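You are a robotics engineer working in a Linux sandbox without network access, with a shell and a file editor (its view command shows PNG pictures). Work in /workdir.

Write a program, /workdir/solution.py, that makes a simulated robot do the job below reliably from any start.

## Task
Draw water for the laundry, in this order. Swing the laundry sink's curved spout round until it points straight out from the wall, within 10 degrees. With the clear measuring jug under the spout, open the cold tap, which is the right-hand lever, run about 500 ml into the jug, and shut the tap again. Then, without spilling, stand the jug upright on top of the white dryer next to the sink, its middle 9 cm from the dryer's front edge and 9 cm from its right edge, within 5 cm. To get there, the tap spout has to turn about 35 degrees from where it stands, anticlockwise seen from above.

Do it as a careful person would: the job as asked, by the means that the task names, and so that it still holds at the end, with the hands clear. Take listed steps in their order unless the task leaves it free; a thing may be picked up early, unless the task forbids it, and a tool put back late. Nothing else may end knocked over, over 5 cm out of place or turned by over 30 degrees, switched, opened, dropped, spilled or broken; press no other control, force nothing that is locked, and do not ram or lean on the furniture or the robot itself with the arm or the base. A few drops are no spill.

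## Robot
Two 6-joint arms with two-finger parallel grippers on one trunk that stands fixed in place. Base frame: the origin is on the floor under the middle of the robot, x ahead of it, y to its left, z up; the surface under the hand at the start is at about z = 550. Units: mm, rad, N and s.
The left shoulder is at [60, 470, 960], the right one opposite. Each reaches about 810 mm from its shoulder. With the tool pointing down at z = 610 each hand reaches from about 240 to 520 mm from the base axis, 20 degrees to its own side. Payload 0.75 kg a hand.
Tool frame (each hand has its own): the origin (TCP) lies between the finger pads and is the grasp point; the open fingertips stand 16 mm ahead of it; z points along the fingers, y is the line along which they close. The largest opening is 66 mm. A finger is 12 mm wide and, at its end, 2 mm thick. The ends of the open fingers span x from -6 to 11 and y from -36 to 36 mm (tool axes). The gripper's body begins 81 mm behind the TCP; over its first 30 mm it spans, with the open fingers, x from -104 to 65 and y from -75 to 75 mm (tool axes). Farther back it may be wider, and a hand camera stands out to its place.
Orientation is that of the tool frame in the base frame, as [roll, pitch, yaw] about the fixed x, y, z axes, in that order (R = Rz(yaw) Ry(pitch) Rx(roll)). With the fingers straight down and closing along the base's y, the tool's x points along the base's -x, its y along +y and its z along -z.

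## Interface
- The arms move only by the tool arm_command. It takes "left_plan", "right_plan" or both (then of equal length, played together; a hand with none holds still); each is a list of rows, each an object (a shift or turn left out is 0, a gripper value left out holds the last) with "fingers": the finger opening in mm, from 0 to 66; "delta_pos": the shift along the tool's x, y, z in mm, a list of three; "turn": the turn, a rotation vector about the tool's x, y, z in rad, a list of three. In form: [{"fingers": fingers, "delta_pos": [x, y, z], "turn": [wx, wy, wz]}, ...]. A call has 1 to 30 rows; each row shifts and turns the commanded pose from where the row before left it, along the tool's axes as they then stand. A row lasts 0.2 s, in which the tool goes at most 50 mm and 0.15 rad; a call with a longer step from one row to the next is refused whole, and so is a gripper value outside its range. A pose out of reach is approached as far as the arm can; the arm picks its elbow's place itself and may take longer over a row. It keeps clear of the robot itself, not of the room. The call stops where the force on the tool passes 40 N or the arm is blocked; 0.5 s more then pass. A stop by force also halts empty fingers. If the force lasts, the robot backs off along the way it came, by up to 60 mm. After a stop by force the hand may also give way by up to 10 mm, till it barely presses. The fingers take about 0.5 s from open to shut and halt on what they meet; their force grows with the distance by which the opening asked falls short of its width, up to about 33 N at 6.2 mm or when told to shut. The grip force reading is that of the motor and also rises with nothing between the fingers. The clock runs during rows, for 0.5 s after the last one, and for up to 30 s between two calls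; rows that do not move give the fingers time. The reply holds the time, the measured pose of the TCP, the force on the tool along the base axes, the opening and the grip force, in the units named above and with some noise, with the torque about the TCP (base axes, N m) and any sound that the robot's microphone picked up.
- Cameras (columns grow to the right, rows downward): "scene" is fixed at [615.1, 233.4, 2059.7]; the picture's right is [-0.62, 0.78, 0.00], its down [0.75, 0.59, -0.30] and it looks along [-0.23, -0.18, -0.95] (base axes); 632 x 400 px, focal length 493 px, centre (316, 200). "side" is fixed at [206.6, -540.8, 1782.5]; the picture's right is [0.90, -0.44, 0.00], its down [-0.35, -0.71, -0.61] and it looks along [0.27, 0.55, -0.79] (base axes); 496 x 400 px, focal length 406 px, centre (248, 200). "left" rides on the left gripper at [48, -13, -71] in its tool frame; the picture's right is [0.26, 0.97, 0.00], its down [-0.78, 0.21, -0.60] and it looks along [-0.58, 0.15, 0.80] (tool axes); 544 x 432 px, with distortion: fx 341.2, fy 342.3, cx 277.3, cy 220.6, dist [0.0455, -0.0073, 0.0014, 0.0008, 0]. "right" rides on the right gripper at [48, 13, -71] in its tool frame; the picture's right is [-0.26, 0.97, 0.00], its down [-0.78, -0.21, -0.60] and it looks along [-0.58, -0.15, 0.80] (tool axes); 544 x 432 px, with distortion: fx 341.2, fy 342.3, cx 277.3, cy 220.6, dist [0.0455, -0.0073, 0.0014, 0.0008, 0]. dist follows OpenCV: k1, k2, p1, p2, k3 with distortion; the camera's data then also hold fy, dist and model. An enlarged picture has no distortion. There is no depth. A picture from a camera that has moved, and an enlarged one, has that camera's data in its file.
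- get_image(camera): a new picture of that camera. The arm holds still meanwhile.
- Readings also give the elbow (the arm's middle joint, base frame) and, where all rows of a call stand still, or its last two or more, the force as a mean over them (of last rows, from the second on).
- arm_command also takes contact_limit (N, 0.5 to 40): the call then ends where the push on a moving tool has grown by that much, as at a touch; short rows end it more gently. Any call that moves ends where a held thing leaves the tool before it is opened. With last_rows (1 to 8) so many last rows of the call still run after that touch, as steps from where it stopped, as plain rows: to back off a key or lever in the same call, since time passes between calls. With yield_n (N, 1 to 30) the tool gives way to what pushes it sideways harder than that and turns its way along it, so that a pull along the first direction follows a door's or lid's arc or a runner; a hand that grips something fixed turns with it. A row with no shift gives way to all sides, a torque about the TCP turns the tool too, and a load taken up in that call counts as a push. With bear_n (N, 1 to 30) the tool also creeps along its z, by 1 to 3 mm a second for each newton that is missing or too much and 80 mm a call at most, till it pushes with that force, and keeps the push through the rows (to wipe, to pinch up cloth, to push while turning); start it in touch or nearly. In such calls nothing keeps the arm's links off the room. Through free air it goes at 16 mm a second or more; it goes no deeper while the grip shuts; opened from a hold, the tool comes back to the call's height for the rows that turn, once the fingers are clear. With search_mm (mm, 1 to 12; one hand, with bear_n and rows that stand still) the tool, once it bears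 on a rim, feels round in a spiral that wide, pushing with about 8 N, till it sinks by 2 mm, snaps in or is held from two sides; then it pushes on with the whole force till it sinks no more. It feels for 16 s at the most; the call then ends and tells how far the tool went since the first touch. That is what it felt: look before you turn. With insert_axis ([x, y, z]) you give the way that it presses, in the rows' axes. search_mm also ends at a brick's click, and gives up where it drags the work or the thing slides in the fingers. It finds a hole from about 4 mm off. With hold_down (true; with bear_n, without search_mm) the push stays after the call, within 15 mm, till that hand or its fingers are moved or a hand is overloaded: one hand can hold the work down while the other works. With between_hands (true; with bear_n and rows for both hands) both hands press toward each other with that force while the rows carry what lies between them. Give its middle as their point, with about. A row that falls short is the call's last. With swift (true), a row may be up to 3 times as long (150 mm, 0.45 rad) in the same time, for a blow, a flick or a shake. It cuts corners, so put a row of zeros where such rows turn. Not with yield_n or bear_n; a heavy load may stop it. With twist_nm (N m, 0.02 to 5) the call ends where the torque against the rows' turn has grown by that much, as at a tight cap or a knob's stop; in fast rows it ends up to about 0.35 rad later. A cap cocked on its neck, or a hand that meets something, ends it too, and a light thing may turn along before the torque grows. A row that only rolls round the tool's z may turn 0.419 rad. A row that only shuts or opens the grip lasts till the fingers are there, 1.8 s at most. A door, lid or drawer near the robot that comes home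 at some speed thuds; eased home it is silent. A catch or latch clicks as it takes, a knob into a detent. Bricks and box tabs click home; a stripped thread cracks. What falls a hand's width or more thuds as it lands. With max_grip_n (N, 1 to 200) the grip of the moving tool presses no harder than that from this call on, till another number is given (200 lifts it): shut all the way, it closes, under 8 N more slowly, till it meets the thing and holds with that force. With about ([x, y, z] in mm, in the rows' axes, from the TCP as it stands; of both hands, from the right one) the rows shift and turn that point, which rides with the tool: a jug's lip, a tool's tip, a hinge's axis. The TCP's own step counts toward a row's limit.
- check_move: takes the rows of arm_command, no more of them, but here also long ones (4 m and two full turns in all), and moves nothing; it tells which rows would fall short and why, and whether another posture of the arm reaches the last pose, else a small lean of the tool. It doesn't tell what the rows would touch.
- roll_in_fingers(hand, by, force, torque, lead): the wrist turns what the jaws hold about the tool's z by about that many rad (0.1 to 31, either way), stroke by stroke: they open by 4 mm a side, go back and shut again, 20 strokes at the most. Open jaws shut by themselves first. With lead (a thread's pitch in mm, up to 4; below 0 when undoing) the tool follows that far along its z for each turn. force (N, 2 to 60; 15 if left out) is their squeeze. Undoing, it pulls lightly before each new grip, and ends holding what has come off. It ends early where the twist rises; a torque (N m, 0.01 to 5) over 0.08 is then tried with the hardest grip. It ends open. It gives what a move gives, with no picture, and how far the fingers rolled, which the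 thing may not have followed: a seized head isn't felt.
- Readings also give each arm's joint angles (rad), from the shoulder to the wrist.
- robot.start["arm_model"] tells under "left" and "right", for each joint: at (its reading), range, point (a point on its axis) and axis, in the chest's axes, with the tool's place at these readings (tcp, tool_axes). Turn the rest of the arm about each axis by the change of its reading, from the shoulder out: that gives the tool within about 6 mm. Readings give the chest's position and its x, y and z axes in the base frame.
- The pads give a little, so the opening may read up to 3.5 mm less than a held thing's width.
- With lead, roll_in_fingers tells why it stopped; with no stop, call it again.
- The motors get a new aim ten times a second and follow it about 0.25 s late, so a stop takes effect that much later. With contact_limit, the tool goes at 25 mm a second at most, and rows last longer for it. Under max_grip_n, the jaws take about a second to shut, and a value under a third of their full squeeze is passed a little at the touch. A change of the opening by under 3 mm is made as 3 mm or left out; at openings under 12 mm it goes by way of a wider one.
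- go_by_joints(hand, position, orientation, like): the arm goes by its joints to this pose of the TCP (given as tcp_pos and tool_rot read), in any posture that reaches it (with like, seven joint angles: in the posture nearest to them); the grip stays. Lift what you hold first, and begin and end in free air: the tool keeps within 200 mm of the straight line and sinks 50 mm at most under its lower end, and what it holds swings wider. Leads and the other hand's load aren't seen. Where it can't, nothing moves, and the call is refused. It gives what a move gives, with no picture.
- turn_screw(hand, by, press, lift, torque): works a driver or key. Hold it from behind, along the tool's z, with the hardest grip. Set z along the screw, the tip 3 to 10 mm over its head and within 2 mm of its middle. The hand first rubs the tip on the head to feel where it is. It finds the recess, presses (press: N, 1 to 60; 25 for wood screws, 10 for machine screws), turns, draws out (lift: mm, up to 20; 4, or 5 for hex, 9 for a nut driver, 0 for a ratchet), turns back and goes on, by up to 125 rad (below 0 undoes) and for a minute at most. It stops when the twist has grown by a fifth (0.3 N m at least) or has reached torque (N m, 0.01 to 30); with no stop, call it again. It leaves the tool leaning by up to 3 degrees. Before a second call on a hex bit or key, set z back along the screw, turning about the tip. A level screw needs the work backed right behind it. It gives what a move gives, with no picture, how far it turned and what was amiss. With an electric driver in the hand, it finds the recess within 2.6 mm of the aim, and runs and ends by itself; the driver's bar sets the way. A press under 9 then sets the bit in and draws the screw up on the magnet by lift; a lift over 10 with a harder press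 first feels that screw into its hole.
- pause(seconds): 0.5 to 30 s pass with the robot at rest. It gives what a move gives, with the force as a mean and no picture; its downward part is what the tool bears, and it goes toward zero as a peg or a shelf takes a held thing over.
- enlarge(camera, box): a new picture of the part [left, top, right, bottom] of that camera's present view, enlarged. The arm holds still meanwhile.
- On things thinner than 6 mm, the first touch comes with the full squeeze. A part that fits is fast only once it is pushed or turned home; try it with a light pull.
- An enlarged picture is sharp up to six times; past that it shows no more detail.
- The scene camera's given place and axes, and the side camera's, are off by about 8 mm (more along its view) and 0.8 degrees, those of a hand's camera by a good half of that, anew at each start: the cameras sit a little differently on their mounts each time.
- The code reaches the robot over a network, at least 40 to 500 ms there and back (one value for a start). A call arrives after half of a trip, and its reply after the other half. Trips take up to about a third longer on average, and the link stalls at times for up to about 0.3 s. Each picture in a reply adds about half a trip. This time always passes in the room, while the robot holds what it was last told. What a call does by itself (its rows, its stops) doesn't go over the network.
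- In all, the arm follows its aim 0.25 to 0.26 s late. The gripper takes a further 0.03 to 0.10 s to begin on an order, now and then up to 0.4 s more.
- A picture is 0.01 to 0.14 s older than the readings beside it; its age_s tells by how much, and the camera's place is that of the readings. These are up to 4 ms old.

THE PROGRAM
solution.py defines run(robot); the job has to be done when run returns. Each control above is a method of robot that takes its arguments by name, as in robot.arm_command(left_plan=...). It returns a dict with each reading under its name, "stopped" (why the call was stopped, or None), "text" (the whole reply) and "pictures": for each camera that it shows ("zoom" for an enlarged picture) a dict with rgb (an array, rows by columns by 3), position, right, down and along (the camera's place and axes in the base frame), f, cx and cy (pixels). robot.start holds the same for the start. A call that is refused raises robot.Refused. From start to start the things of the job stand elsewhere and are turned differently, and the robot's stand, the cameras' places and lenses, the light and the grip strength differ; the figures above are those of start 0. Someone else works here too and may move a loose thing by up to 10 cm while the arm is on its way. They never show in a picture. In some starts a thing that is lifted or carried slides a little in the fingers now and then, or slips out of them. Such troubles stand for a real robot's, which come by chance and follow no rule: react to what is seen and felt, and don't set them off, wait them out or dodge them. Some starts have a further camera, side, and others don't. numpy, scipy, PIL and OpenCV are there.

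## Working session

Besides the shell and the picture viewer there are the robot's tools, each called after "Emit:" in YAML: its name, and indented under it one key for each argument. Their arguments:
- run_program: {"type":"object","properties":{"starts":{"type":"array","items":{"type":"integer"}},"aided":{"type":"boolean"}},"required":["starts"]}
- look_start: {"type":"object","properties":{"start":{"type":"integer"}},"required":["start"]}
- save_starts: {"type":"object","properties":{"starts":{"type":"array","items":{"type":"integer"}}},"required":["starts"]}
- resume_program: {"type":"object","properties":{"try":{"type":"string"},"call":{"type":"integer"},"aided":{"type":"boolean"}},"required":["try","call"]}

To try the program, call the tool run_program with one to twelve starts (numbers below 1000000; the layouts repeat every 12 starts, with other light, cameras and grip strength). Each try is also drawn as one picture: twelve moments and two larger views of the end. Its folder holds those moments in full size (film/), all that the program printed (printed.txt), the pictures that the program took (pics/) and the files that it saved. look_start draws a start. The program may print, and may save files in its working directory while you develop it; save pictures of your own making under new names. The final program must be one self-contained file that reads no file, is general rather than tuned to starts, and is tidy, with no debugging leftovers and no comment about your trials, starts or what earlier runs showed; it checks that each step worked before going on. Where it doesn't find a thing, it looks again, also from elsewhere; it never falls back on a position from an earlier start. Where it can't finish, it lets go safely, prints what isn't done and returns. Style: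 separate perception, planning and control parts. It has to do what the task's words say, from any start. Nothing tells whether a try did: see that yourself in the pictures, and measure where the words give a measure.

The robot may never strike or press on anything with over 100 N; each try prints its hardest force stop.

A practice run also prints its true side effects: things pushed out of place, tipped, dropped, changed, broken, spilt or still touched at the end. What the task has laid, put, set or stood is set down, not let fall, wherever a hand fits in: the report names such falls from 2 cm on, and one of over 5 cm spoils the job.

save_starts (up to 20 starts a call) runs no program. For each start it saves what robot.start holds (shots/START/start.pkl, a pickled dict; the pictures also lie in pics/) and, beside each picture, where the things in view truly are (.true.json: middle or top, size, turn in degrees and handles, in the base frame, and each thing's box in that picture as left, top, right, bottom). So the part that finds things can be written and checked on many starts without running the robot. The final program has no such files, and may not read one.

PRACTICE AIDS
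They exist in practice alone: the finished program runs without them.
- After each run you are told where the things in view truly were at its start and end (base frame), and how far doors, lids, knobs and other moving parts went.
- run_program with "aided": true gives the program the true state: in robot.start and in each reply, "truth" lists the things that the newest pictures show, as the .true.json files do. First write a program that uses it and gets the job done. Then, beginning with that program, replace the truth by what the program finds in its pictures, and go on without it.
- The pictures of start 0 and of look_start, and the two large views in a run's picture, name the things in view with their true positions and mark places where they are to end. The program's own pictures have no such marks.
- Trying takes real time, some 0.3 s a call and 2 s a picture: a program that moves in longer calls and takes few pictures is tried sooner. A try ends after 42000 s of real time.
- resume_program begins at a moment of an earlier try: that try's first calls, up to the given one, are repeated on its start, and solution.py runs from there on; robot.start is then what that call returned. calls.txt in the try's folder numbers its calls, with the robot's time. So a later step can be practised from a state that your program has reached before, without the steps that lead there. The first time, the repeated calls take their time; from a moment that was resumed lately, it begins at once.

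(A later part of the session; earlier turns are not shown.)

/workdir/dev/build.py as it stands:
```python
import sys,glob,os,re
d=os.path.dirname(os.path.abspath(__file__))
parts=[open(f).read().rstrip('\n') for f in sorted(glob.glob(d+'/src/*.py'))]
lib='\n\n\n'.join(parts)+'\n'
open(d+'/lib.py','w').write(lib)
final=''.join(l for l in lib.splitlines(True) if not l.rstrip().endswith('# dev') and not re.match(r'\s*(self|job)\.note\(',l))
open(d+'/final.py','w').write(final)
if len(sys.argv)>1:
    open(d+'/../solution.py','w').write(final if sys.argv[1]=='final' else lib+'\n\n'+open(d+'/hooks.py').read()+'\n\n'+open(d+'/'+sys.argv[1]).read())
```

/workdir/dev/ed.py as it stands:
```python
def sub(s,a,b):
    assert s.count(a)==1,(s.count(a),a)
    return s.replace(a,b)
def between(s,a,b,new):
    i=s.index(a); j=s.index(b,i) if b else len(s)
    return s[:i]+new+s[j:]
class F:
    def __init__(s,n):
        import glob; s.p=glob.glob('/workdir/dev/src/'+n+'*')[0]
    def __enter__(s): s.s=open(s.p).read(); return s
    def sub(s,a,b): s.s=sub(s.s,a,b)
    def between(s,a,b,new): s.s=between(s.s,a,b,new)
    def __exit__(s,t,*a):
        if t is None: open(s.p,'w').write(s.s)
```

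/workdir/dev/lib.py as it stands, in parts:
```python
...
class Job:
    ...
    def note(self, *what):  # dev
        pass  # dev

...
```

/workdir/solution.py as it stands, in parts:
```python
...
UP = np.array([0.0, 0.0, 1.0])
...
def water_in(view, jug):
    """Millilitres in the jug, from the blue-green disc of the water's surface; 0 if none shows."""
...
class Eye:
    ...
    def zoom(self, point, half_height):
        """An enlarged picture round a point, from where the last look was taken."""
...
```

```bash
cd /workdir && sed -n 860,1330p solution.py
```

```text
        view.match = 0.0
        if landmarks is not None:
            expected = effect @ self.covariance @ effect.T + np.diag(self.PER_PICTURE ** 2)
            error, left, view.match = register(view, landmarks(view.position), expected)
            as_expected = np.all(np.abs(error) < 2 * self.PER_PICTURE)
            if (view.match > (self.FAIR_MATCH if as_expected else self.GOOD_MATCH)
                    and error @ np.linalg.solve(expected, error) < 40):
                self.residue = self._learn(effect, expected, error, left)
                view.move(error)
            else:
                view.match = 0.0
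        self.view = view
        return view

    def look(self, landmarks=None):
        hand = self.arm.hand
        return self.take(self.robot.get_image(camera=hand)["pictures"][hand], landmarks)

    def zoom(self, point, half_height):
        """An enlarged picture round a point, from where the last look was taken."""
        view = self.view
        depth = max((point - view.position) @ view.axes[:, 2], 50.0)
        share = half_height * view.focal[1] / depth / view.size[1]
        half = np.clip(share, 1 / 12, 1 / 2) * view.size
        middle = np.clip(view.project(point), half, view.size - half)
        box = np.r_[np.ceil(middle - half), np.floor(middle + half)].astype(int).tolist()
        return self.take_zoom(self.robot.enlarge(camera=self.arm.hand, box=box)["pictures"]["zoom"])

    def take_zoom(self, picture):
        close = self._place(View(picture))
        rows, columns = np.indices(close.grey.shape)
        rays = (np.dstack([columns, rows]) - close.centre) / close.focal
        close.free = sample(self.view.free, self.view.centre + self.view.focal * rays)
        return close


# --------------------------------------------------------------------------------------
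# Planning
# --------------------------------------------------------------------------------------

HAND_BOX = np.vstack([grid([-104, 65], [-75, 75], [-81, -130]), grid([0], [-50, 50], [0])])
EASY_STRETCH, LADEN_STRETCH, MOST_STRETCH = 550.0, 560.0, 590.0     # shoulder to wrist
WATCH_POSTS = [(1300, 560, radians(15)), (1120, 570, radians(28)), (1160, 570, radians(22))]
DRYER_POSTS = [(425, 1130), (380, 1170), (455, 1090)]               # distance out, height
HOVER, SKIM = 30.0, 6.0     # of the jug over a surface, as it is carried and as it is eased along
LEG = 25.0                  # between two checks, while a jug that swung out would meet the floor
CARRY_TILT, HANGING_TILT = radians(42), radians(78)     # of the hand that holds the jug
MOST_LEAN, HANGING_LEAN = radians(26), radians(45)      # of the jug; it spills at about 48 degrees
FLAT_SEAT = Seat(radians(50), 88.0)     # reaches farther than the carrying grip, but is less firm


def radial_pose(shoulder, toward, distance, height, tilt):
    """A pose in the arm's own vertical plane, `distance` out on the way to a point."""
    heading = bearing(toward - shoulder)
    position = shoulder + distance * rot_z(heading)[:, 0]
    return np.r_[position[:2], height], tool_axes(heading, tilt)


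def distance_out(shoulder, point):
    return np.hypot(*(point - shoulder)[:2])


def drawn_in(shoulder, point, distance):
    return point + distance * unit((shoulder - point) * [1, 1, 0])


def backed_off(pose, distance):
    position, axes = pose
    return position - distance * axes[:, 2], axes


def raised(pose, height):
    return pose[0] + height * UP, pose[1]


def held(jug, hold):
    """The tool's pose for a hold that is given in the jug's frame."""
    return jug.to_base(hold[0]), jug.axes @ hold[1]


def watch_pose(shoulder, point, wrist_height, wrist_reach, tilt):
    """For the left camera: over the sink's side, short of the right hand's room."""
    reach = min(np.sqrt(wrist_reach ** 2 - (wrist_height - shoulder[2]) ** 2),
                distance_out(shoulder, point) - 400)
    return backed_off(radial_pose(shoulder, point, reach, wrist_height, tilt), -200)


def spout_pose(sink, angle):
    axes = tool_axes(sink.yaw + radians(8), radians(65))
    return backed_off((sink.spout_point(angle, 1098), axes), -4)


def lever_pose(shoulder, sink, angle):
    """From a little to the right, which keeps the hand out of the stream and the wrist bent."""
    heading = bearing(sink.lever_point(0, 74) - shoulder) + radians(14)
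    axes = tool_axes(heading, radians(80))
    return backed_off((sink.lever_point(angle, 74), axes), -5)


def press_pose(shoulder, sink, angle):
    """The tips of the nearly shut fingers against the front of the lever."""
    return backed_off(lever_pose(shoulder, sink, angle), FINGERTIP + 10)


def rim_hold(angle, side, lean):
    """A pinch on the jug's wall, `angle` round from the handle."""
    height = Jug.HEIGHT - 13
    slope = np.arctan2(Jug.TOP_RADIUS - Jug.FOOT_RADIUS, Jug.HEIGHT)
    axes = rot_z(angle) @ rot_y(slope) @ tool_axes(side * np.pi / 2, lean)
    return rot_z(angle) @ [Jug.radius(height) - Jug.WALL / 2, 0, height], axes


def jug_way(shoulder, jug, target, turn):
    """Places of the jug as it is moved and turned just over the sink's floor."""
    count = int(max(np.linalg.norm(target.origin - jug.origin) / 15, abs(turn) / radians(7))) + 2
    inward = unit((shoulder - target.origin) * [1, 1, 0]) * 30 * abs(turn) / np.pi
    return [Jug(*(jug.origin + (target.origin - jug.origin) * s + inward * np.sin(np.pi * s))[:2],
                jug.yaw + turn * s, jug.origin[2]) for s in np.linspace(0, 1, count)]


def plan_shift(arm, sink, jug, target):
    """A rim hold and a way to bring the jug to its target, or as far round as the arm can."""
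    def cost(hold, way):
        q, worst = None, 0.0
        poses = [held(place, hold) for place in way]
        for position, axes in [raised(poses[0], 60)] + poses:
            before, q = q, arm.chain.solve(position - arm.shift, axes, q)
            if q is None or q[4] < radians(20) or sink.clearance(HAND_BOX @ axes.T + position) < 12:
                return np.inf
            if before is not None and np.abs(q - before).max() > 1:
                return np.inf
            worst = max(worst, arm.chain.stretch(position - arm.shift, axes))
        return np.inf if worst > MOST_STRETCH else max(worst, EASY_STRETCH)

    angles = radians([40, 55, 70, 85, 100, 115, 130])
    choices = grid(np.r_[angles, -angles], [1, -1], radians([0, 10, -10, 20, -20, 30, -30]))
    for share in (1.0, 0.75, 0.5, 0.25, 0.0):
        way = jug_way(arm.shoulder, jug, target, share * wrap(target.yaw - jug.yaw))
        checked = way[:-1:3] + way[-1:]
        costs = [cost(rim_hold(angle, side, lean), checked)
                 + 25 * abs(lean) + 5 * abs(abs(angle) - 1.5) for angle, side, lean in choices]
        if np.isfinite(min(costs)):
            return rim_hold(*choices[np.argmin(costs)]), way
    raise Failure("the jug stands where the hand cannot take it")


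def facing(shoulder, point):
    """The jug at a point, with its handle toward the shoulder."""
    return Jug.at(point, bearing(shoulder - point))


def on_floor(shoulder, point, aside=radians(20)):
    """The jug in the sink, its handle so far aside that the wrist stays bent as it takes it."""
    return Jug(*point[:2], bearing(shoulder - point) + aside, Sink.FLOOR)


def carry_pose(jug, seat, sag=1.0):
    """The tool's pose that has the jug at a place.

    A jug that has swung in the fingers cannot be righted in the air: it keeps a lean about the
    far edge of its foot, which `sag` takes down to nothing once that edge is on a surface.
    """
    if seat.hangs:
        lean = sag * HANGING_LEAN
        seat = Seat(lean + min(CARRY_TILT + 1.5 * lean, seat.tilt), seat.height, seat.gap)
    else:
        lean = sag * max(seat.tilt - CARRY_TILT, 0.0)
    position, axes = seat.hold
    turn = rot_y(-lean)
    return held(jug, (Jug.FAR_EDGE + turn @ (position - Jug.FAR_EDGE), turn @ axes))


def eased_pose(arm, jug, seat):
    """The tool's pose that has the jug in the air over a place.

    The farther the jug has slid, the worse the fingers' leverage on it. Leaning it forward, as
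    far as the reach allows, makes up for that: it brings the weight nearer under the grip.
    """
    if seat.hangs:
        return carry_pose(jug, seat)
    position, axes = seat.hold
    least = max(seat.tilt - CARRY_TILT, 0.0)
    most = np.clip(3 * (seat.tilt - Seat.TILT - radians(1.5)), 0, MOST_LEAN)
    for lean in np.linspace(max(most, least), least, 10):
        height = (rot_y(-lean) @ (position - Jug.FAR_EDGE))[2]
        point, tool = held(jug, (np.r_[position[:2], height], rot_y(-lean) @ axes))
        if arm.chain.stretch(point - arm.shift, tool) < LADEN_STRETCH:
            break
    return point, tool


def footing(tool, seat, level):
    """The place and the sag of a held jug whose foot is down on a surface; None if it is not."""
    yaw = bearing(-tool[1][:, 2])
    for sag in np.linspace(0, 0.5, 11):
        point = tool[0] - carry_pose(Jug(0, 0, yaw), seat, sag)[0]
        if point[2] < level + SKIM:
            return Jug(*point[:2], yaw, level), sag
    return None


def choose_spot(arm, view, dryer, seat):
    """The asked place on the dryer, or the nearest that is well clear and in easy reach."""
    from_edges = np.arange(Jug.FOOT_RADIUS, SPOT_FROM_EDGES + 30, 2.0)
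    spots = dryer.to_base(grid(from_edges, from_edges, [0.0]))
    poses = [carry_pose(facing(arm.shoulder, spot), seat, sag=0) for spot in spots]
    stretch = np.array([arm.chain.stretch(position - arm.shift, axes) for position, axes in poses])
    costs = (np.linalg.norm(spots - dryer.asked_spot(), axis=1)
             + 3 * np.maximum(stretch - LADEN_STRETCH, 0)
             + 3000 * clutter(view, dryer, spots, Jug.FOOT_RADIUS + 20))
    return facing(arm.shoulder, spots[costs.argmin()])


def way_out_of_sink(shoulder, jug):
    """Straight up in short legs, then drawn in far enough to rise clear of the spout."""
    inner = Jug.at(radial_pose(shoulder, jug.origin, 445, Sink.RIM, 0.0)[0], jug.yaw)
    return [jug.raised(legs * LEG) for legs in range(2, 6)] + [inner.raised(-80), inner.raised(70)]


def can_take(arm, jug):
    """Whether the arm reaches the handle of a jug in the sink, and the way out with it."""
    grip = held(jug, Seat().hold)
    poses = [grip, backed_off(grip, 75)]
    poses += [carry_pose(place, Seat()) for place in way_out_of_sink(arm.shoulder, jug)]
    return all(arm.chain.solve(position - arm.shift, axes, sides=[1]) is not None
               for position, axes in poses)


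def next_height_down(arm, place, seat):
    """How high over a place on the sink's floor the jug's next leg toward it ends."""
    height = arm.goal_pose()[0][2] - eased_pose(arm, place, seat)[0][2]
    return np.clip(height - LEG, HOVER, 5 * LEG)


def way_to_spot(shoulder, start, spot):
    """High over the sink's rim, then lower as the arm stretches out."""
    start, end = start.origin, drawn_in(shoulder, spot.origin, 7) + HOVER * UP
    return [facing(shoulder, np.r_[(start + (end - start) * share)[:2], height])
            for share, height in ((0.4, start[2]), (0.8, start[2] - 12), (1.0, end[2]))]


# --------------------------------------------------------------------------------------
# Control
# --------------------------------------------------------------------------------------

class Arm:
    """One arm, commanded in true poses: it allows for joint errors, friction and load."""

    STIFFNESS = np.array([80.0, 185.0, 320.0, 40.0, 110.0, 20.0])        # N m per rad
    FRICTION = radians([0.15, 1.05, 0.55, 0.25, 0.28, 0.3])              # dead band, each way
    DROOP = radians([0.0, 1.0, 0.25, 0.0, 0.06, 0.0])
    MOST_TRIM = radians([3.0, 3.0, 3.0, 0.6, 0.6, 0.6])     # a straight wrist may roll any way
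    MAX_ROWS, ROW_TIME = 30, 0.2

    def __init__(self, robot, hand):
        self.robot, self.hand = robot, hand
        self.chain = Chain(robot.start, hand)
        self.shift = np.zeros(3)            # true place of the arm's foot less the given one
        self.offset = np.zeros(6)           # true joints less the readings
        self.trim = np.zeros(6)             # what the aim has to add beyond the modelled lead
        self.heading = np.zeros(6)          # the way each joint last moved
        self.weight, self.weight_at = 0.0, np.zeros(3)      # the load, placed in the tool frame
        self.borne = 0.0                    # as much of it as the aim allows for so far
        self._note(robot.start)
        self.aim = self.chain.pose(self.read)       # the commanded pose
        self.goal = self.read.copy()                # the readings that it is meant to give

    def _note(self, reply):
        self.reply = reply
        self.read = np.array(reply[f"{self.hand}_joint angles"])[Chain.JOINTS]
        self.width = reply[f"{self.hand}_gripper_width"]
        self.squeeze = reply[f"{self.hand}_finger_force"]
        self.clock = reply["clock"]

    @property
    def joints(self):
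        return self.read + self.offset

    @property
    def shoulder(self):
        return self.chain.shoulder + self.shift

    def pose(self, q=None):
        position, axes = self.chain.pose(self.joints if q is None else q)
        return position + self.shift, axes

    def goal_pose(self):
        return self.pose(self.goal + self.offset)

    def solve(self, position, axes, near, sides=(1, -1)):
        q = self.chain.solve(position - self.shift, axes, near, sides)
        if q is None:
            raise Failure(f"the {self.hand} arm cannot reach {np.round(position)}")
        return q

    def _aim_for(self, goal):
        """The pose to command so that the soft joints come to rest at `goal`."""
        step = goal - self.goal
        moves = np.abs(step) > radians(0.04)
        self.heading[moves] = np.sign(step[moves])
        self.goal = goal
        self.borne += np.clip(self.weight - self.borne, -1, 1)
        position, axes = self.chain.pose(goal)
        lever = self.chain.jacobian(goal, position + axes @ self.weight_at)[2] / 1000
        return self.chain.pose(goal + self.FRICTION * self.heading - self.DROOP + self.trim
                               + self.borne * lever / self.STIFFNESS)

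    def _rows_to(self, aim):
        (start, start_axes), (end, end_axes) = self.aim, aim
        turn = to_rotvec(start_axes.T @ end_axes)
        count = int(max(np.linalg.norm(end - start) / 48, np.linalg.norm(turn) / 0.14)) + 1
        self.aim = aim
        return [{"delta_pos": ((end - start) / count @ start_axes
                               @ from_rotvec(turn * i / count)).tolist(),
                 "turn": (turn / count).tolist()} for i in range(count)]

    def _start_anew(self):
        """After a stop the commanded pose is the measured one."""
        self.aim, self.goal = self.chain.pose(self.read), self.read.copy()
        self.heading[:] = self.trim[:] = self.borne = 0

    def _send(self, rows, **options):
        for first in range(0, len(rows), self.MAX_ROWS):
            plan = {f"{self.hand}_plan": rows[first:first + self.MAX_ROWS]}
            self._note(self.robot.arm_command(**plan, **options))
            if self.reply["stopped"] or "out of reach" in self.reply["text"]:
                self._start_anew()
                return False
        return True

    def follow(self, path, fingers=None, **options):
        """Play true joint angles, one to a row. False if the arm was stopped."""
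        rows = [row for q in path for row in self._rows_to(self._aim_for(q - self.offset))]
        if fingers is not None:
            rows[0]["fingers"] = fingers
        return self._send(rows, **options)

    def through(self, poses, **options):
        path = [self.goal + self.offset]
        for position, axes in poses:
            path.append(self.solve(position, axes, path[-1]))
        return self.follow(path[1:], **options)

    def line(self, pose, step=25.0, least_rows=1, **options):
        """Move the TCP along a straight line, `step` mm to a row at the most."""
        position, axes = pose
        start, start_axes = self.goal_pose()
        turn = to_rotvec(axes @ start_axes.T)
        length = max(np.linalg.norm(position - start), 250 * np.linalg.norm(turn))
        count = max(int(length / step) + 1, least_rows)
        return self.through([(start + (position - start) * s, from_rotvec(turn * s) @ start_axes)
                             for s in np.arange(1, count + 1) / count], **options)

    def go(self, pose, sides=(1, -1)):
        """Swing by the joints through free air, to the posture with the least rolled wrist."""
        self.trim[:], self.borne, before = 0, self.weight, self.goal
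        position, axes = aim = self._aim_for(self.solve(*pose, np.zeros(6), sides) - self.offset)
        like = np.zeros(7)
        like[Chain.JOINTS] = self.goal
        try:
            self._note(self.robot.go_by_joints(
                hand=self.hand, position=position.tolist(), like=like.tolist(),
                orientation=Rotation.from_matrix(axes).as_euler("xyz").tolist()))
            self.aim = aim
        except self.robot.Refused:
            self.follow(np.linspace(before, self.goal, 20)[1:] + self.offset)
        if self.reply["stopped"]:
            self._start_anew()
            raise Failure(f"the {self.hand} arm met something on its way")

    def miss(self):
        return np.linalg.norm(self.chain.pose(self.goal)[0] - self.chain.pose(self.read)[0])

    def settle(self, tolerance=2.0, tries=2):
        """Take out what is left between the goal and the readings."""
        for _ in range(tries):
            if self.miss() < tolerance:
                break
            error = np.clip(self.goal - self.read, -self.MOST_TRIM, self.MOST_TRIM)
            off = np.abs(error) > radians(0.1)
            self.trim[off] += error[off]
            self.heading[off] = np.sign(error[off])
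            self.follow([self.goal + self.offset])

    def grip(self, opening, force=200):
        self._send([{"fingers": opening}, {}], max_grip_n=force)
        return self.width

    def is_holding(self):
        """Whether the shut fingers have a handle, a lever or a pipe between them."""
        return self.width > 6

    def wait(self, seconds=0.0):
        """Stand still for a moment, which also renews the readings."""
        self._send([{}] * (1 + int(seconds / self.ROW_TIME)))


# --------------------------------------------------------------------------------------
# The job
# --------------------------------------------------------------------------------------

class Job:
    """The right hand does the work; the left one lends its camera."""

    SINK_SEEN, DRYER_SEEN, SPOUT_SEEN, LEVER_SEEN, JUG_SEEN = 0.25, 0.22, 0.4, 0.55, 0.27
    LEVER_STEP = radians(3)     # to a row; the lever resists haste
    VOLUME_SLACK = 35.0         # ml
    SPOT_NEAR, SPOT_SLACK = 18.0, 44.0
    FIRM_SQUEEZE = 12.0         # N

    def __init__(self, robot):
        self.robot = robot
        self.arm, self.left = Arm(robot, "right"), Arm(robot, "left")
        self.eye, self.left_eye = Eye(robot, self.arm), Eye(robot, self.left)
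        self.left_home, self.left_posted = self.left.pose(), False
        self.sink = self.dryer = self.stream = self.jug = None
        self.landing = None         # where on the dryer the carrying grip can set the jug down
        self.spot = None            # where it is to end
        self.seat = None            # of the hand on the jug, while it holds the handle
        self.lever_shut = None      # the angle at which the shut lever shows
        self.volume = 0.0

    def picture(self, camera):
        return self.robot.get_image(camera=camera)["pictures"][camera]

    # Poses and moves that several steps share

    def over_sink(self):
        return radial_pose(self.arm.shoulder, self.sink.to_base(Sink.DRAIN), 330, 1130, radians(-5))

    def in_sink(self):
        return radial_pose(self.arm.shoulder, self.sink.to_base(Sink.DRAIN), 385, 860, 0.0)

    def before_lever(self):
        return radial_pose(self.arm.shoulder, self.sink.lever_point(0, 74), 400, 1000, radians(20))

    def facing_dryer(self):
        beside = self.sink.to_base([Sink.FRONT + 60, Sink.SIDE + 130, 0])
        return [radial_pose(self.arm.shoulder, beside, *post, 0.0) for post in DRYER_POSTS]

    def lead_round(self, pose_at, angle_at, target, step, tolerance):
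        """Lead a gripped part round its pivot till the readings show it at the target."""
        arm = self.arm
        start = angle_at(arm.goal_pose()[0])
        lag = angle_at(pose_at(start)[0]) - start       # of the TCP behind the part
        way = np.sign(target + lag - start)
        for _ in range(6):
            left = way * (target + lag - angle_at(arm.pose()[0]))
            if left < tolerance:
                break
            turns = way * np.linspace(0, left, int(left / step) + 2)[1:]
            arm.through([pose_at(angle_at(arm.goal_pose()[0]) - lag + turn) for turn in turns])

    # The sink and the dryer

    def survey(self):
        self.calibrate(self.eye)
        self.calibrate(self.left_eye)
        self.sink = self.locate_sink()
        for pose in self.facing_dryer():
            self.arm.go(pose)
            view = self.eye.look(self.sink.landmarks)
            self.dryer, match = find_dryer(view, self.sink)
            if match > self.DRYER_SEEN:
                break
        else:
            raise Failure("the dryer was not found")
        self.landing = choose_spot(self.arm, view, self.dryer, Seat())
        self.spot = choose_spot(self.arm, view, self.dryer, FLAT_SEAT)
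        self.arm.go(self.over_sink())
        self.eye.look(self.sink.landmarks)
```

```bash
cd /workdir && sed -n 1330,1769p solution.py
```

```text
        self.eye.look(self.sink.landmarks)

    def calibrate(self, eye):
        """Find a hand's fingers in its own picture, against another background if need be."""
        position, axes = eye.arm.pose()
        for turn in radians([0, 25, -25]):
            if turn:
                eye.arm.go((position, rot_z(turn) @ axes))
            if eye.find_fingers(self.picture(eye.arm.hand)):
                return
        raise Failure(f"the {eye.arm.hand} hand's camera does not show its fingers")

    def locate_sink(self):
        """Find the sink with one camera and confirm it with the right hand's."""
        present = self.robot.start["pictures"]
        cameras = [name for name in ("scene", "side", "right") if name in present]
        for heading in (None, radians(25), radians(0)):
            if heading is not None:
                toward = self.arm.shoulder + rot_z(heading)[:, 0]
                self.arm.go(radial_pose(self.arm.shoulder, toward, 290, 1200, 0.0))
            for camera in cameras:
                sink, match = find_sink(self.picture(camera))
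                if match > self.SINK_SEEN and self.eye.look(sink.landmarks).match:
                    return sink
        raise Failure("the sink was not found")

    # The spout

    def look_at_spout(self, expected):
        for distance in (200, 240, 170):
            self.arm.go(backed_off(spout_pose(self.sink, expected), distance))
            angle, score = find_angle(self.eye.look(), self.sink.spout_outline,
                                      span(radians(70), radians(0.5)), 1.5)
            if score > self.SPOUT_SEEN:
                return angle
        raise Failure("the spout was not found")

    def swing_spout(self):
        arm, sink = self.arm, self.sink
        angle = self.look_at_spout(radians(-35))
        for _ in range(4):
            if abs(angle) < radians(4):
                break
            arm.line(backed_off(spout_pose(sink, angle), 70), 35)
            arm.line(spout_pose(sink, angle), 18)
            arm.grip(0, force=15)
            if arm.is_holding():
                self.lead_round(lambda to: spout_pose(sink, to), sink.spout_angle_at,
                                0.0, radians(3.5), radians(2))
            arm.grip(66)
            arm.line(backed_off(arm.pose(), 100), 30)
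            angle = self.look_at_spout(0.0)
        if abs(angle) > radians(8):
            raise Failure("the spout would not stay straight")
        self.stream = sink.spout_point(angle, Sink.FLOOR)
        arm.go(self.over_sink())

    # The jug in the sink

    def post_left_camera(self):
        """From its post the left camera sees the sink's floor and the levers."""
        if self.left_posted:
            return
        self.left_posted = True
        if self.left_eye.view is None:
            self.left_eye.errors[:3] = self.left.shift = self.arm.shift
        for index, post in enumerate(WATCH_POSTS):
            self.left.go(watch_pose(self.left.shoulder, self.stream, *post))
            match = self.left_eye.look(self.sink.landmarks).match
            if match and index:
                return
        raise Failure("the left hand's camera does not show the sink")

    def withdraw_left_camera(self):
        if self.left_posted:
            self.left.go(watch_pose(self.left.shoulder, self.stream, *WATCH_POSTS[0]))
            self.left.go(self.left_home)
            self.left_posted = False

    def look_for_jug(self, middle, half, eyes):
        if self.eye in eyes:
            self.eye.look(self.sink.landmarks)
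        views = [eye.zoom(middle + 70 * UP, half + 100) for eye in eyes]
        jug, score = find_jug([view.hide(self.sink.drain_disc()) for view in views], middle, half)
        return jug if score > self.JUG_SEEN else None

    def locate_jug(self):
        """Search the sink's floor with both hands' cameras, from elsewhere if need be."""
        self.post_left_camera()
        eyes, drain = (self.eye, self.left_eye), self.sink.to_base(Sink.DRAIN - UP)
        for pose, middle, half in ((None, self.stream, 170), (self.over_sink(), drain, 220),
                                   (self.in_sink(), drain, 220)):
            if pose is not None:
                self.arm.go(pose)
            rough = self.look_for_jug(middle, half, eyes)
            jug = rough and self.look_for_jug(rough.origin, 30, eyes)
            if jug:
                return jug
        raise Failure("the jug was not found standing in the sink")

    def jug_still_there(self):
        """A last look, with the right hand already close by."""
        now = self.look_for_jug(self.jug.origin, 25, [self.left_eye])
        return now is not None and now.is_near(self.jug, 10, radians(6))

    def shift_jug(self, target):
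        """Pinch the jug's rim and bring it toward the target, just over the floor."""
        arm, jug = self.arm, self.jug
        hold, way = plan_shift(arm, self.sink, jug, target)
        arm.go(raised(held(jug, hold), 60))
        if self.jug_still_there() and arm.line(held(jug, hold), 12):
            arm.settle(3.0, 1)
            arm.grip(0)
            arm.weight, arm.weight_at = Jug.weight(self.volume), np.zeros(3)
            arm.through([raised(held(jug, hold), 7)]
                        + [raised(held(place, hold), 13) for place in way])
            arm.weight = 0.0
            arm.line(raised(held(way[-1], hold), -3), 4)
            arm.grip(66)
        arm.line(raised(arm.pose(), 65), 20)
        arm.go(self.in_sink())

    def centre_jug(self, slack=20.0, turn_slack=radians(11)):
        """Have the jug under the spout, with its handle ready for the right hand."""
        target = on_floor(self.arm.shoulder, self.stream)
        for _ in range(7):
            if self.jug.is_near(target, slack, turn_slack) and can_take(self.arm, self.jug):
                return
            self.shift_jug(target)
            self.jug = self.locate_jug()
        raise Failure("the jug could not be set under the spout")

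    def ready_jug(self):
        self.jug = self.locate_jug()
        self.arm.go(self.in_sink())
        self.centre_jug()

    # The water

    def lever_pose(self, angle):
        return lever_pose(self.arm.shoulder, self.sink, angle)

    def turn_lever(self, angle, tolerance):
        self.lead_round(self.lever_pose, self.sink.lever_angle_at, angle, self.LEVER_STEP,
                        tolerance)

    def lever_angle(self):
        for _ in range(3):
            view = self.left_eye.zoom(self.sink.lever_point(radians(15), 45), 75)
            angle, score = find_angle(view, self.sink.lever_outline,
                                      radians(np.arange(-8, 85, 0.2)), 1.5)
            if score > self.LEVER_SEEN:
                return angle
            self.arm.line(backed_off(self.arm.goal_pose(), 30))
        raise Failure("the cold tap's lever was not seen")

    def gauge(self):
        volume = water_in(self.left_eye.zoom(self.jug.origin + 70 * UP, 115), self.jug)
        return volume

    def watch_water(self, lead):
        """Return `lead` seconds before the level reaches the mark, or when it stops rising."""
        times, volumes = [], []
        while len(times) < 90:
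            volumes.append(self.gauge())
            self.arm.wait()
            times.append(self.arm.clock)
            if len(times) < 3:
                continue
            rate, start = theilslopes(volumes, times)[:2]
            wait = (VOLUME - start) / max(rate, 1.0) - times[-1] - lead
            if wait < 1.4:
                if wait > 0.5:
                    self.arm.wait(max(wait - 0.7, 0.0))
                return
            if len(times) > 7 and np.median(volumes[-3:]) < np.median(volumes[-8:-5]) + 10:
                return

    def press_lever_home(self):
        """Push with the fingertips, which cannot draw the lever open, till it gives no more."""
        arm, beyond = self.arm, radians(1.8)
        angle = self.lever_angle() - self.lever_shut
        for _ in range(6):
            before, start = angle, max(angle, 0.0)
            clear = backed_off(press_pose(arm.shoulder, self.sink, start), 15)
            arm.go(clear)
            arm.grip(5)
            rows = int((start + beyond) / radians(0.8)) + 4
            angles = np.linspace(start + radians(3), -beyond, rows)
            at_stop = not arm.through([press_pose(arm.shoulder, self.sink, to) for to in angles])
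            arm.line(clear, 12)
            angle = self.lever_angle() - self.lever_shut
            if angle < radians(1.5) and (at_stop or max(angle, before - angle) < radians(0.7)):
                return
            beyond += 0.0 if at_stop else np.clip(angle, 0, radians(3)) + radians(0.6)
        if angle > radians(1.5):
            raise Failure("the cold tap would not shut")

    def run_water(self):
        """Open the cold tap, watch the jug fill and shut the tap again."""
        arm = self.arm
        arm.go(self.before_lever())
        arm.go(backed_off(self.lever_pose(0), 150))
        self.lever_shut = self.lever_angle()
        arm.line(backed_off(self.lever_pose(0), 45), 25, fingers=50)
        arm.line(self.lever_pose(0), 12)
        arm.settle()
        arm.grip(0)
        opening = radians(24 if VOLUME - self.volume > 150 else 12)
        try:
            if arm.is_holding() and self.jug_still_there():
                self.turn_lever(opening, radians(4))
                self.watch_water(1.0 + 0.5 * Arm.ROW_TIME * opening / self.LEVER_STEP)
        finally:
            self.turn_lever(radians(-1), radians(2))
            arm.grip(40)
            arm.line(backed_off(arm.goal_pose(), 70), 24)
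            self.press_lever_home()
        arm.line(backed_off(self.lever_pose(0), 150), 25)
        arm.go(self.before_lever())
        arm.grip(66)

    def measure_water(self):
        self.arm.go(self.in_sink())
        self.jug = self.locate_jug()
        self.volume = np.median([self.gauge() for _ in range(3)])

    def fill_jug(self):
        for _ in range(4):
            if self.volume < VOLUME - self.VOLUME_SLACK:
                self.centre_jug()
                self.run_water()
                self.measure_water()
        if self.volume < VOLUME - self.VOLUME_SLACK:
            raise Failure(f"only {self.volume:.0f} ml ran into the jug")
        if self.volume > VOLUME + 2 * self.VOLUME_SLACK:
            print(f"Not as asked: {self.volume:.0f} ml ran into the jug.")

    # The full jug

    @contextmanager
    def minding_slips(self):
        """If the jug leaves the fingers, open the hand and go on to look for it."""
        try:
            yield
        except Failure:
            if self.arm.is_holding() or self.seat is None:
                raise
            print("The jug slipped out of the fingers.")
            self.let_go()

    def check_seat(self):
        """Feel and see how the jug sits in the fingers."""
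        arm = self.arm
        if arm.reply["stopped"] or arm.squeeze < self.FIRM_SQUEEZE:
            arm.grip(0)
        if not arm.is_holding():
            raise Failure("the jug slipped out of the fingers")
        if not self.seat.hangs:
            self.seat = Hang() if arm.width > Hang.SURE_OPENING else find_seat(
                self.eye.look(), arm.pose(), arm.width, self.volume, self.seat)

    def take_jug(self, seat, lift):
        """Grip the handle and lift the jug a little. False if the jug was not there to take."""
        arm, pose = self.arm, held(self.jug, seat.hold)
        arm.go(raised(backed_off(pose, 75), 45), sides=[1])
        arm.line(backed_off(pose, 75), 20)
        if self.left_posted and not self.jug_still_there():
            return False
        arm.line(backed_off(pose, 12), 15)
        arm.settle()
        if not (arm.line(pose, 6) and 11 < arm.grip(0) < 17):
            self.let_go()
            return False
        self.withdraw_left_camera()
        self.seat, arm.weight = seat, Jug.weight(self.volume)
        arm.weight_at = (45 * UP - seat.hold[0]) @ seat.hold[1]
        arm.line(raised(pose, lift), 4, least_rows=6)
        self.check_seat()
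        return True

    def carry_to(self, place):
        """One leg of the way, by the joints if their friction stops a straight move."""
        arm = self.arm
        if not arm.line(eased_pose(arm, place, self.seat), 20):
            self.check_seat()
            if not self.seat.hangs:
                nearer = Jug.at(drawn_in(arm.shoulder, place.origin, 10), place.yaw)
                with suppress(Failure):
                    arm.go(eased_pose(arm, nearer, self.seat), sides=[1])
        self.check_seat()

    def stand_jug(self, place, sag=1.0):
        """Bring the jug slowly to a place, right it, and let go once the surface bears it."""
        arm = self.arm
        arm.line(carry_pose(place.raised(SKIM), self.seat, sag), 4)
        arm.weight = 0.0
        arm.through([carry_pose(place.raised(-3 * share), self.seat, sag * (1 - share))
                     for share in np.linspace(0, 1, 14)])
        depth = 3
        for _ in range(6):
            if not arm.line(carry_pose(place.raised(-depth), self.seat, 0), 6, 3):
                continue
            above = arm.pose()[0][2] - arm.goal_pose()[0][2]
            if above < -4:                                  # the hand still bears the jug
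                depth += 7
            elif above > 18 and self.seat.hangs:       # it still leans, and props the hand
                place = Jug.at(place.to_base([20, 0, 0]), place.yaw)
            else:
                break
        if arm.is_holding():
            self.jug = place
        self.let_go()

    def let_go(self):
        self.seat, self.arm.weight = None, 0.0
        self.arm.grip(66)
        self.arm.line(raised(backed_off(self.arm.goal_pose(), 40), 55), 16)

    def over_sink_floor(self):
        return self.sink.clearance(self.arm.pose()[0][None]) > 60

    def put_down(self):
        """Stand the jug on the dryer if its foot is down there, or else take it back."""
        arm = self.arm
        if not self.over_sink_floor():
            found = footing(arm.pose(), self.seat, Dryer.TOP)
            if found and self.dryer.to_local(found[0].origin)[:2].min() > Jug.FOOT_RADIUS:
                self.stand_jug(*found)
                return
            if self.seat.hangs:
                print("The jug swung over outside the sink: water may have been spilt.")
            high = eased_pose(arm, way_out_of_sink(arm.shoulder, self.jug)[-1], self.seat)
            position, axes = arm.goal_pose()
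            arm.line((np.r_[drawn_in(arm.shoulder, position, 30)[:2], high[0][2]], axes), 20)
            arm.line(high, 20)
            self.check_seat()
        self.stand_jug(*self.lower_into_sink())

    def lower_into_sink(self):
        """Bring the jug down leg by leg; returns the place and the sag to stand it with."""
        arm = self.arm
        for _ in range(8):
            found = footing(arm.pose(), self.seat, Sink.FLOOR)
            if found:
                return found
            upright = self.seat.is_upright()
            place = (on_floor(arm.shoulder, self.stream) if upright else
                     on_floor(arm.shoulder, self.sink.to_base(Sink.MIDDLE), radians(38)))
            if self.seat.hangs:
                self.seat = Hang(HANGING_TILT)
            height = next_height_down(arm, place, self.seat)
            self.carry_to(place.raised(height))
            if height == HOVER and upright == self.seat.is_upright():
                break
        return place, 1.0

    def carry_to_dryer(self, allowed_slide):
        """One try at it. A jug that slides too far in the fingers is put down to be taken anew."""
        rise = way_out_of_sink(self.arm.shoulder, self.jug)
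        with self.minding_slips():
            if not self.take_jug(Seat(), 25):
                return
            for place in rise + way_to_spot(self.arm.shoulder, rise[-1], self.landing):
                slid = self.seat.slide() > allowed_slide and self.over_sink_floor()
                if slid or self.seat.hangs:
                    self.put_down()
                    return
                self.carry_to(place)
            if self.seat.hangs:
                self.put_down()
            else:
                self.stand_jug(self.landing)

    def locate_jug_on_dryer(self):
        for pose in self.facing_dryer():
            self.arm.go(pose)
            jug = self.look_for_jug(self.spot.origin, 80, [self.eye])
            if jug:
                return jug
        raise Failure("the jug was not seen standing on the dryer")

    def ease_to_spot(self):
        """Look where the jug stands on the dryer, and skim it along the top if it is short."""
        for retries in (3, 2, 1, 0):
            seen = self.locate_jug_on_dryer()
            if not retries or np.linalg.norm(seen.origin - self.spot.origin) < self.SPOT_NEAR:
                return seen
            if np.linalg.norm(seen.origin - self.jug.origin) > self.SPOT_NEAR:
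                self.jug = seen
            with self.minding_slips():
                if self.take_jug(FLAT_SEAT, SKIM):
                    self.stand_jug(self.spot, sag=0)

    def deliver_jug(self):
        for attempt in range(6):
            if attempt:
                self.measure_water()
                self.fill_jug()
            self.centre_jug(35.0, radians(14))
            self.carry_to_dryer(12.0 * (1 + attempt))
            if self.sink.to_local(self.arm.pose()[0])[1] > Sink.SIDE - 60:
                break
        else:
            raise Failure("the handle gave no firm hold")
        middles = self.ease_to_spot().to_base([[0, 0, 0], [Jug.MIDDLE, 0, 0]])
        miss = np.linalg.norm(middles - self.dryer.asked_spot(), axis=1).max()
        if miss > self.SPOT_SLACK:
            raise Failure(f"the jug stands {miss:.0f} mm from its place")
        self.arm.go(self.over_sink())

    # When a step fails

    def give_up(self):
        """Stand a held jug on a surface, let go and draw both hands back."""
        if self.seat and self.arm.is_holding():
            self.put_down()
        else:
            self.let_go()
        if self.sink:
            self.arm.go(self.over_sink())
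            self.withdraw_left_camera()


def run(robot):
    job = Job(robot)
    steps = [("find the sink and the dryer", job.survey),
             ("swing the spout straight out", job.swing_spout),
             ("set the jug under the spout", job.ready_jug),
             (f"run {VOLUME:.0f} ml into the jug and shut the tap", job.fill_jug),
             ("stand the jug in its place on the dryer", job.deliver_jug)]
    for index, (_, step) in enumerate(steps):
        try:
            step()
        except (Failure, robot.Refused) as trouble:
            print(f"Stopped: {trouble}. Not done:", "; ".join(name for name, _ in steps[index:]))
            with suppress(Failure, robot.Refused):
                job.give_up()
            return
    print(f"Done: the jug stands on the dryer with about {job.volume:.0f} ml in it.")
```

```bash
cd /workdir/dev && grep -n -A4 "def gauge" src/60* ; grep -n -B1 -A2 "props the hand" src/60*
```

```text
242:    def gauge(self):
243-        volume = water_in(self.left_eye.zoom(self.jug.origin + 70 * UP, 115), self.jug)
244-        self.note("water", volume)
245-        return volume
246-
400-                depth += 7
401:            elif above > 18 and self.seat.hangs:       # it still leans, and props the hand
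402-                place = Jug.at(place.to_base([20, 0, 0]), place.yaw)
403-            else:
```

```bash
cd /workdir/dev && cp -r src src_v7 && python3 - <<'E'
from ed import *
with F('60') as f:
    f.sub('''        volume = water_in(self.left_eye.zoom(self.jug.origin + 70 * UP, 115), self.jug)
        self.note("water", volume)
        return volume
''','''        return water_in(self.left_eye.zoom(self.jug.origin + 70 * UP, 115), self.jug)
''')
    f.sub('elif above > 18 and self.seat.hangs:       # it still leans, and props the hand',
          'elif above > 18 and self.seat.hangs:            # it still leans, and props the hand')
E
cd /workdir && python3 dev/build.py final && python3 -c "import ast;ast.parse(open('solution.py').read())" && awk 'length>100' solution.py; cp solution.py dev/final_v2.py; md5sum solution.py
```

```text
cf3fcfefa37d366d99aa38e370305eb1  solution.py
```

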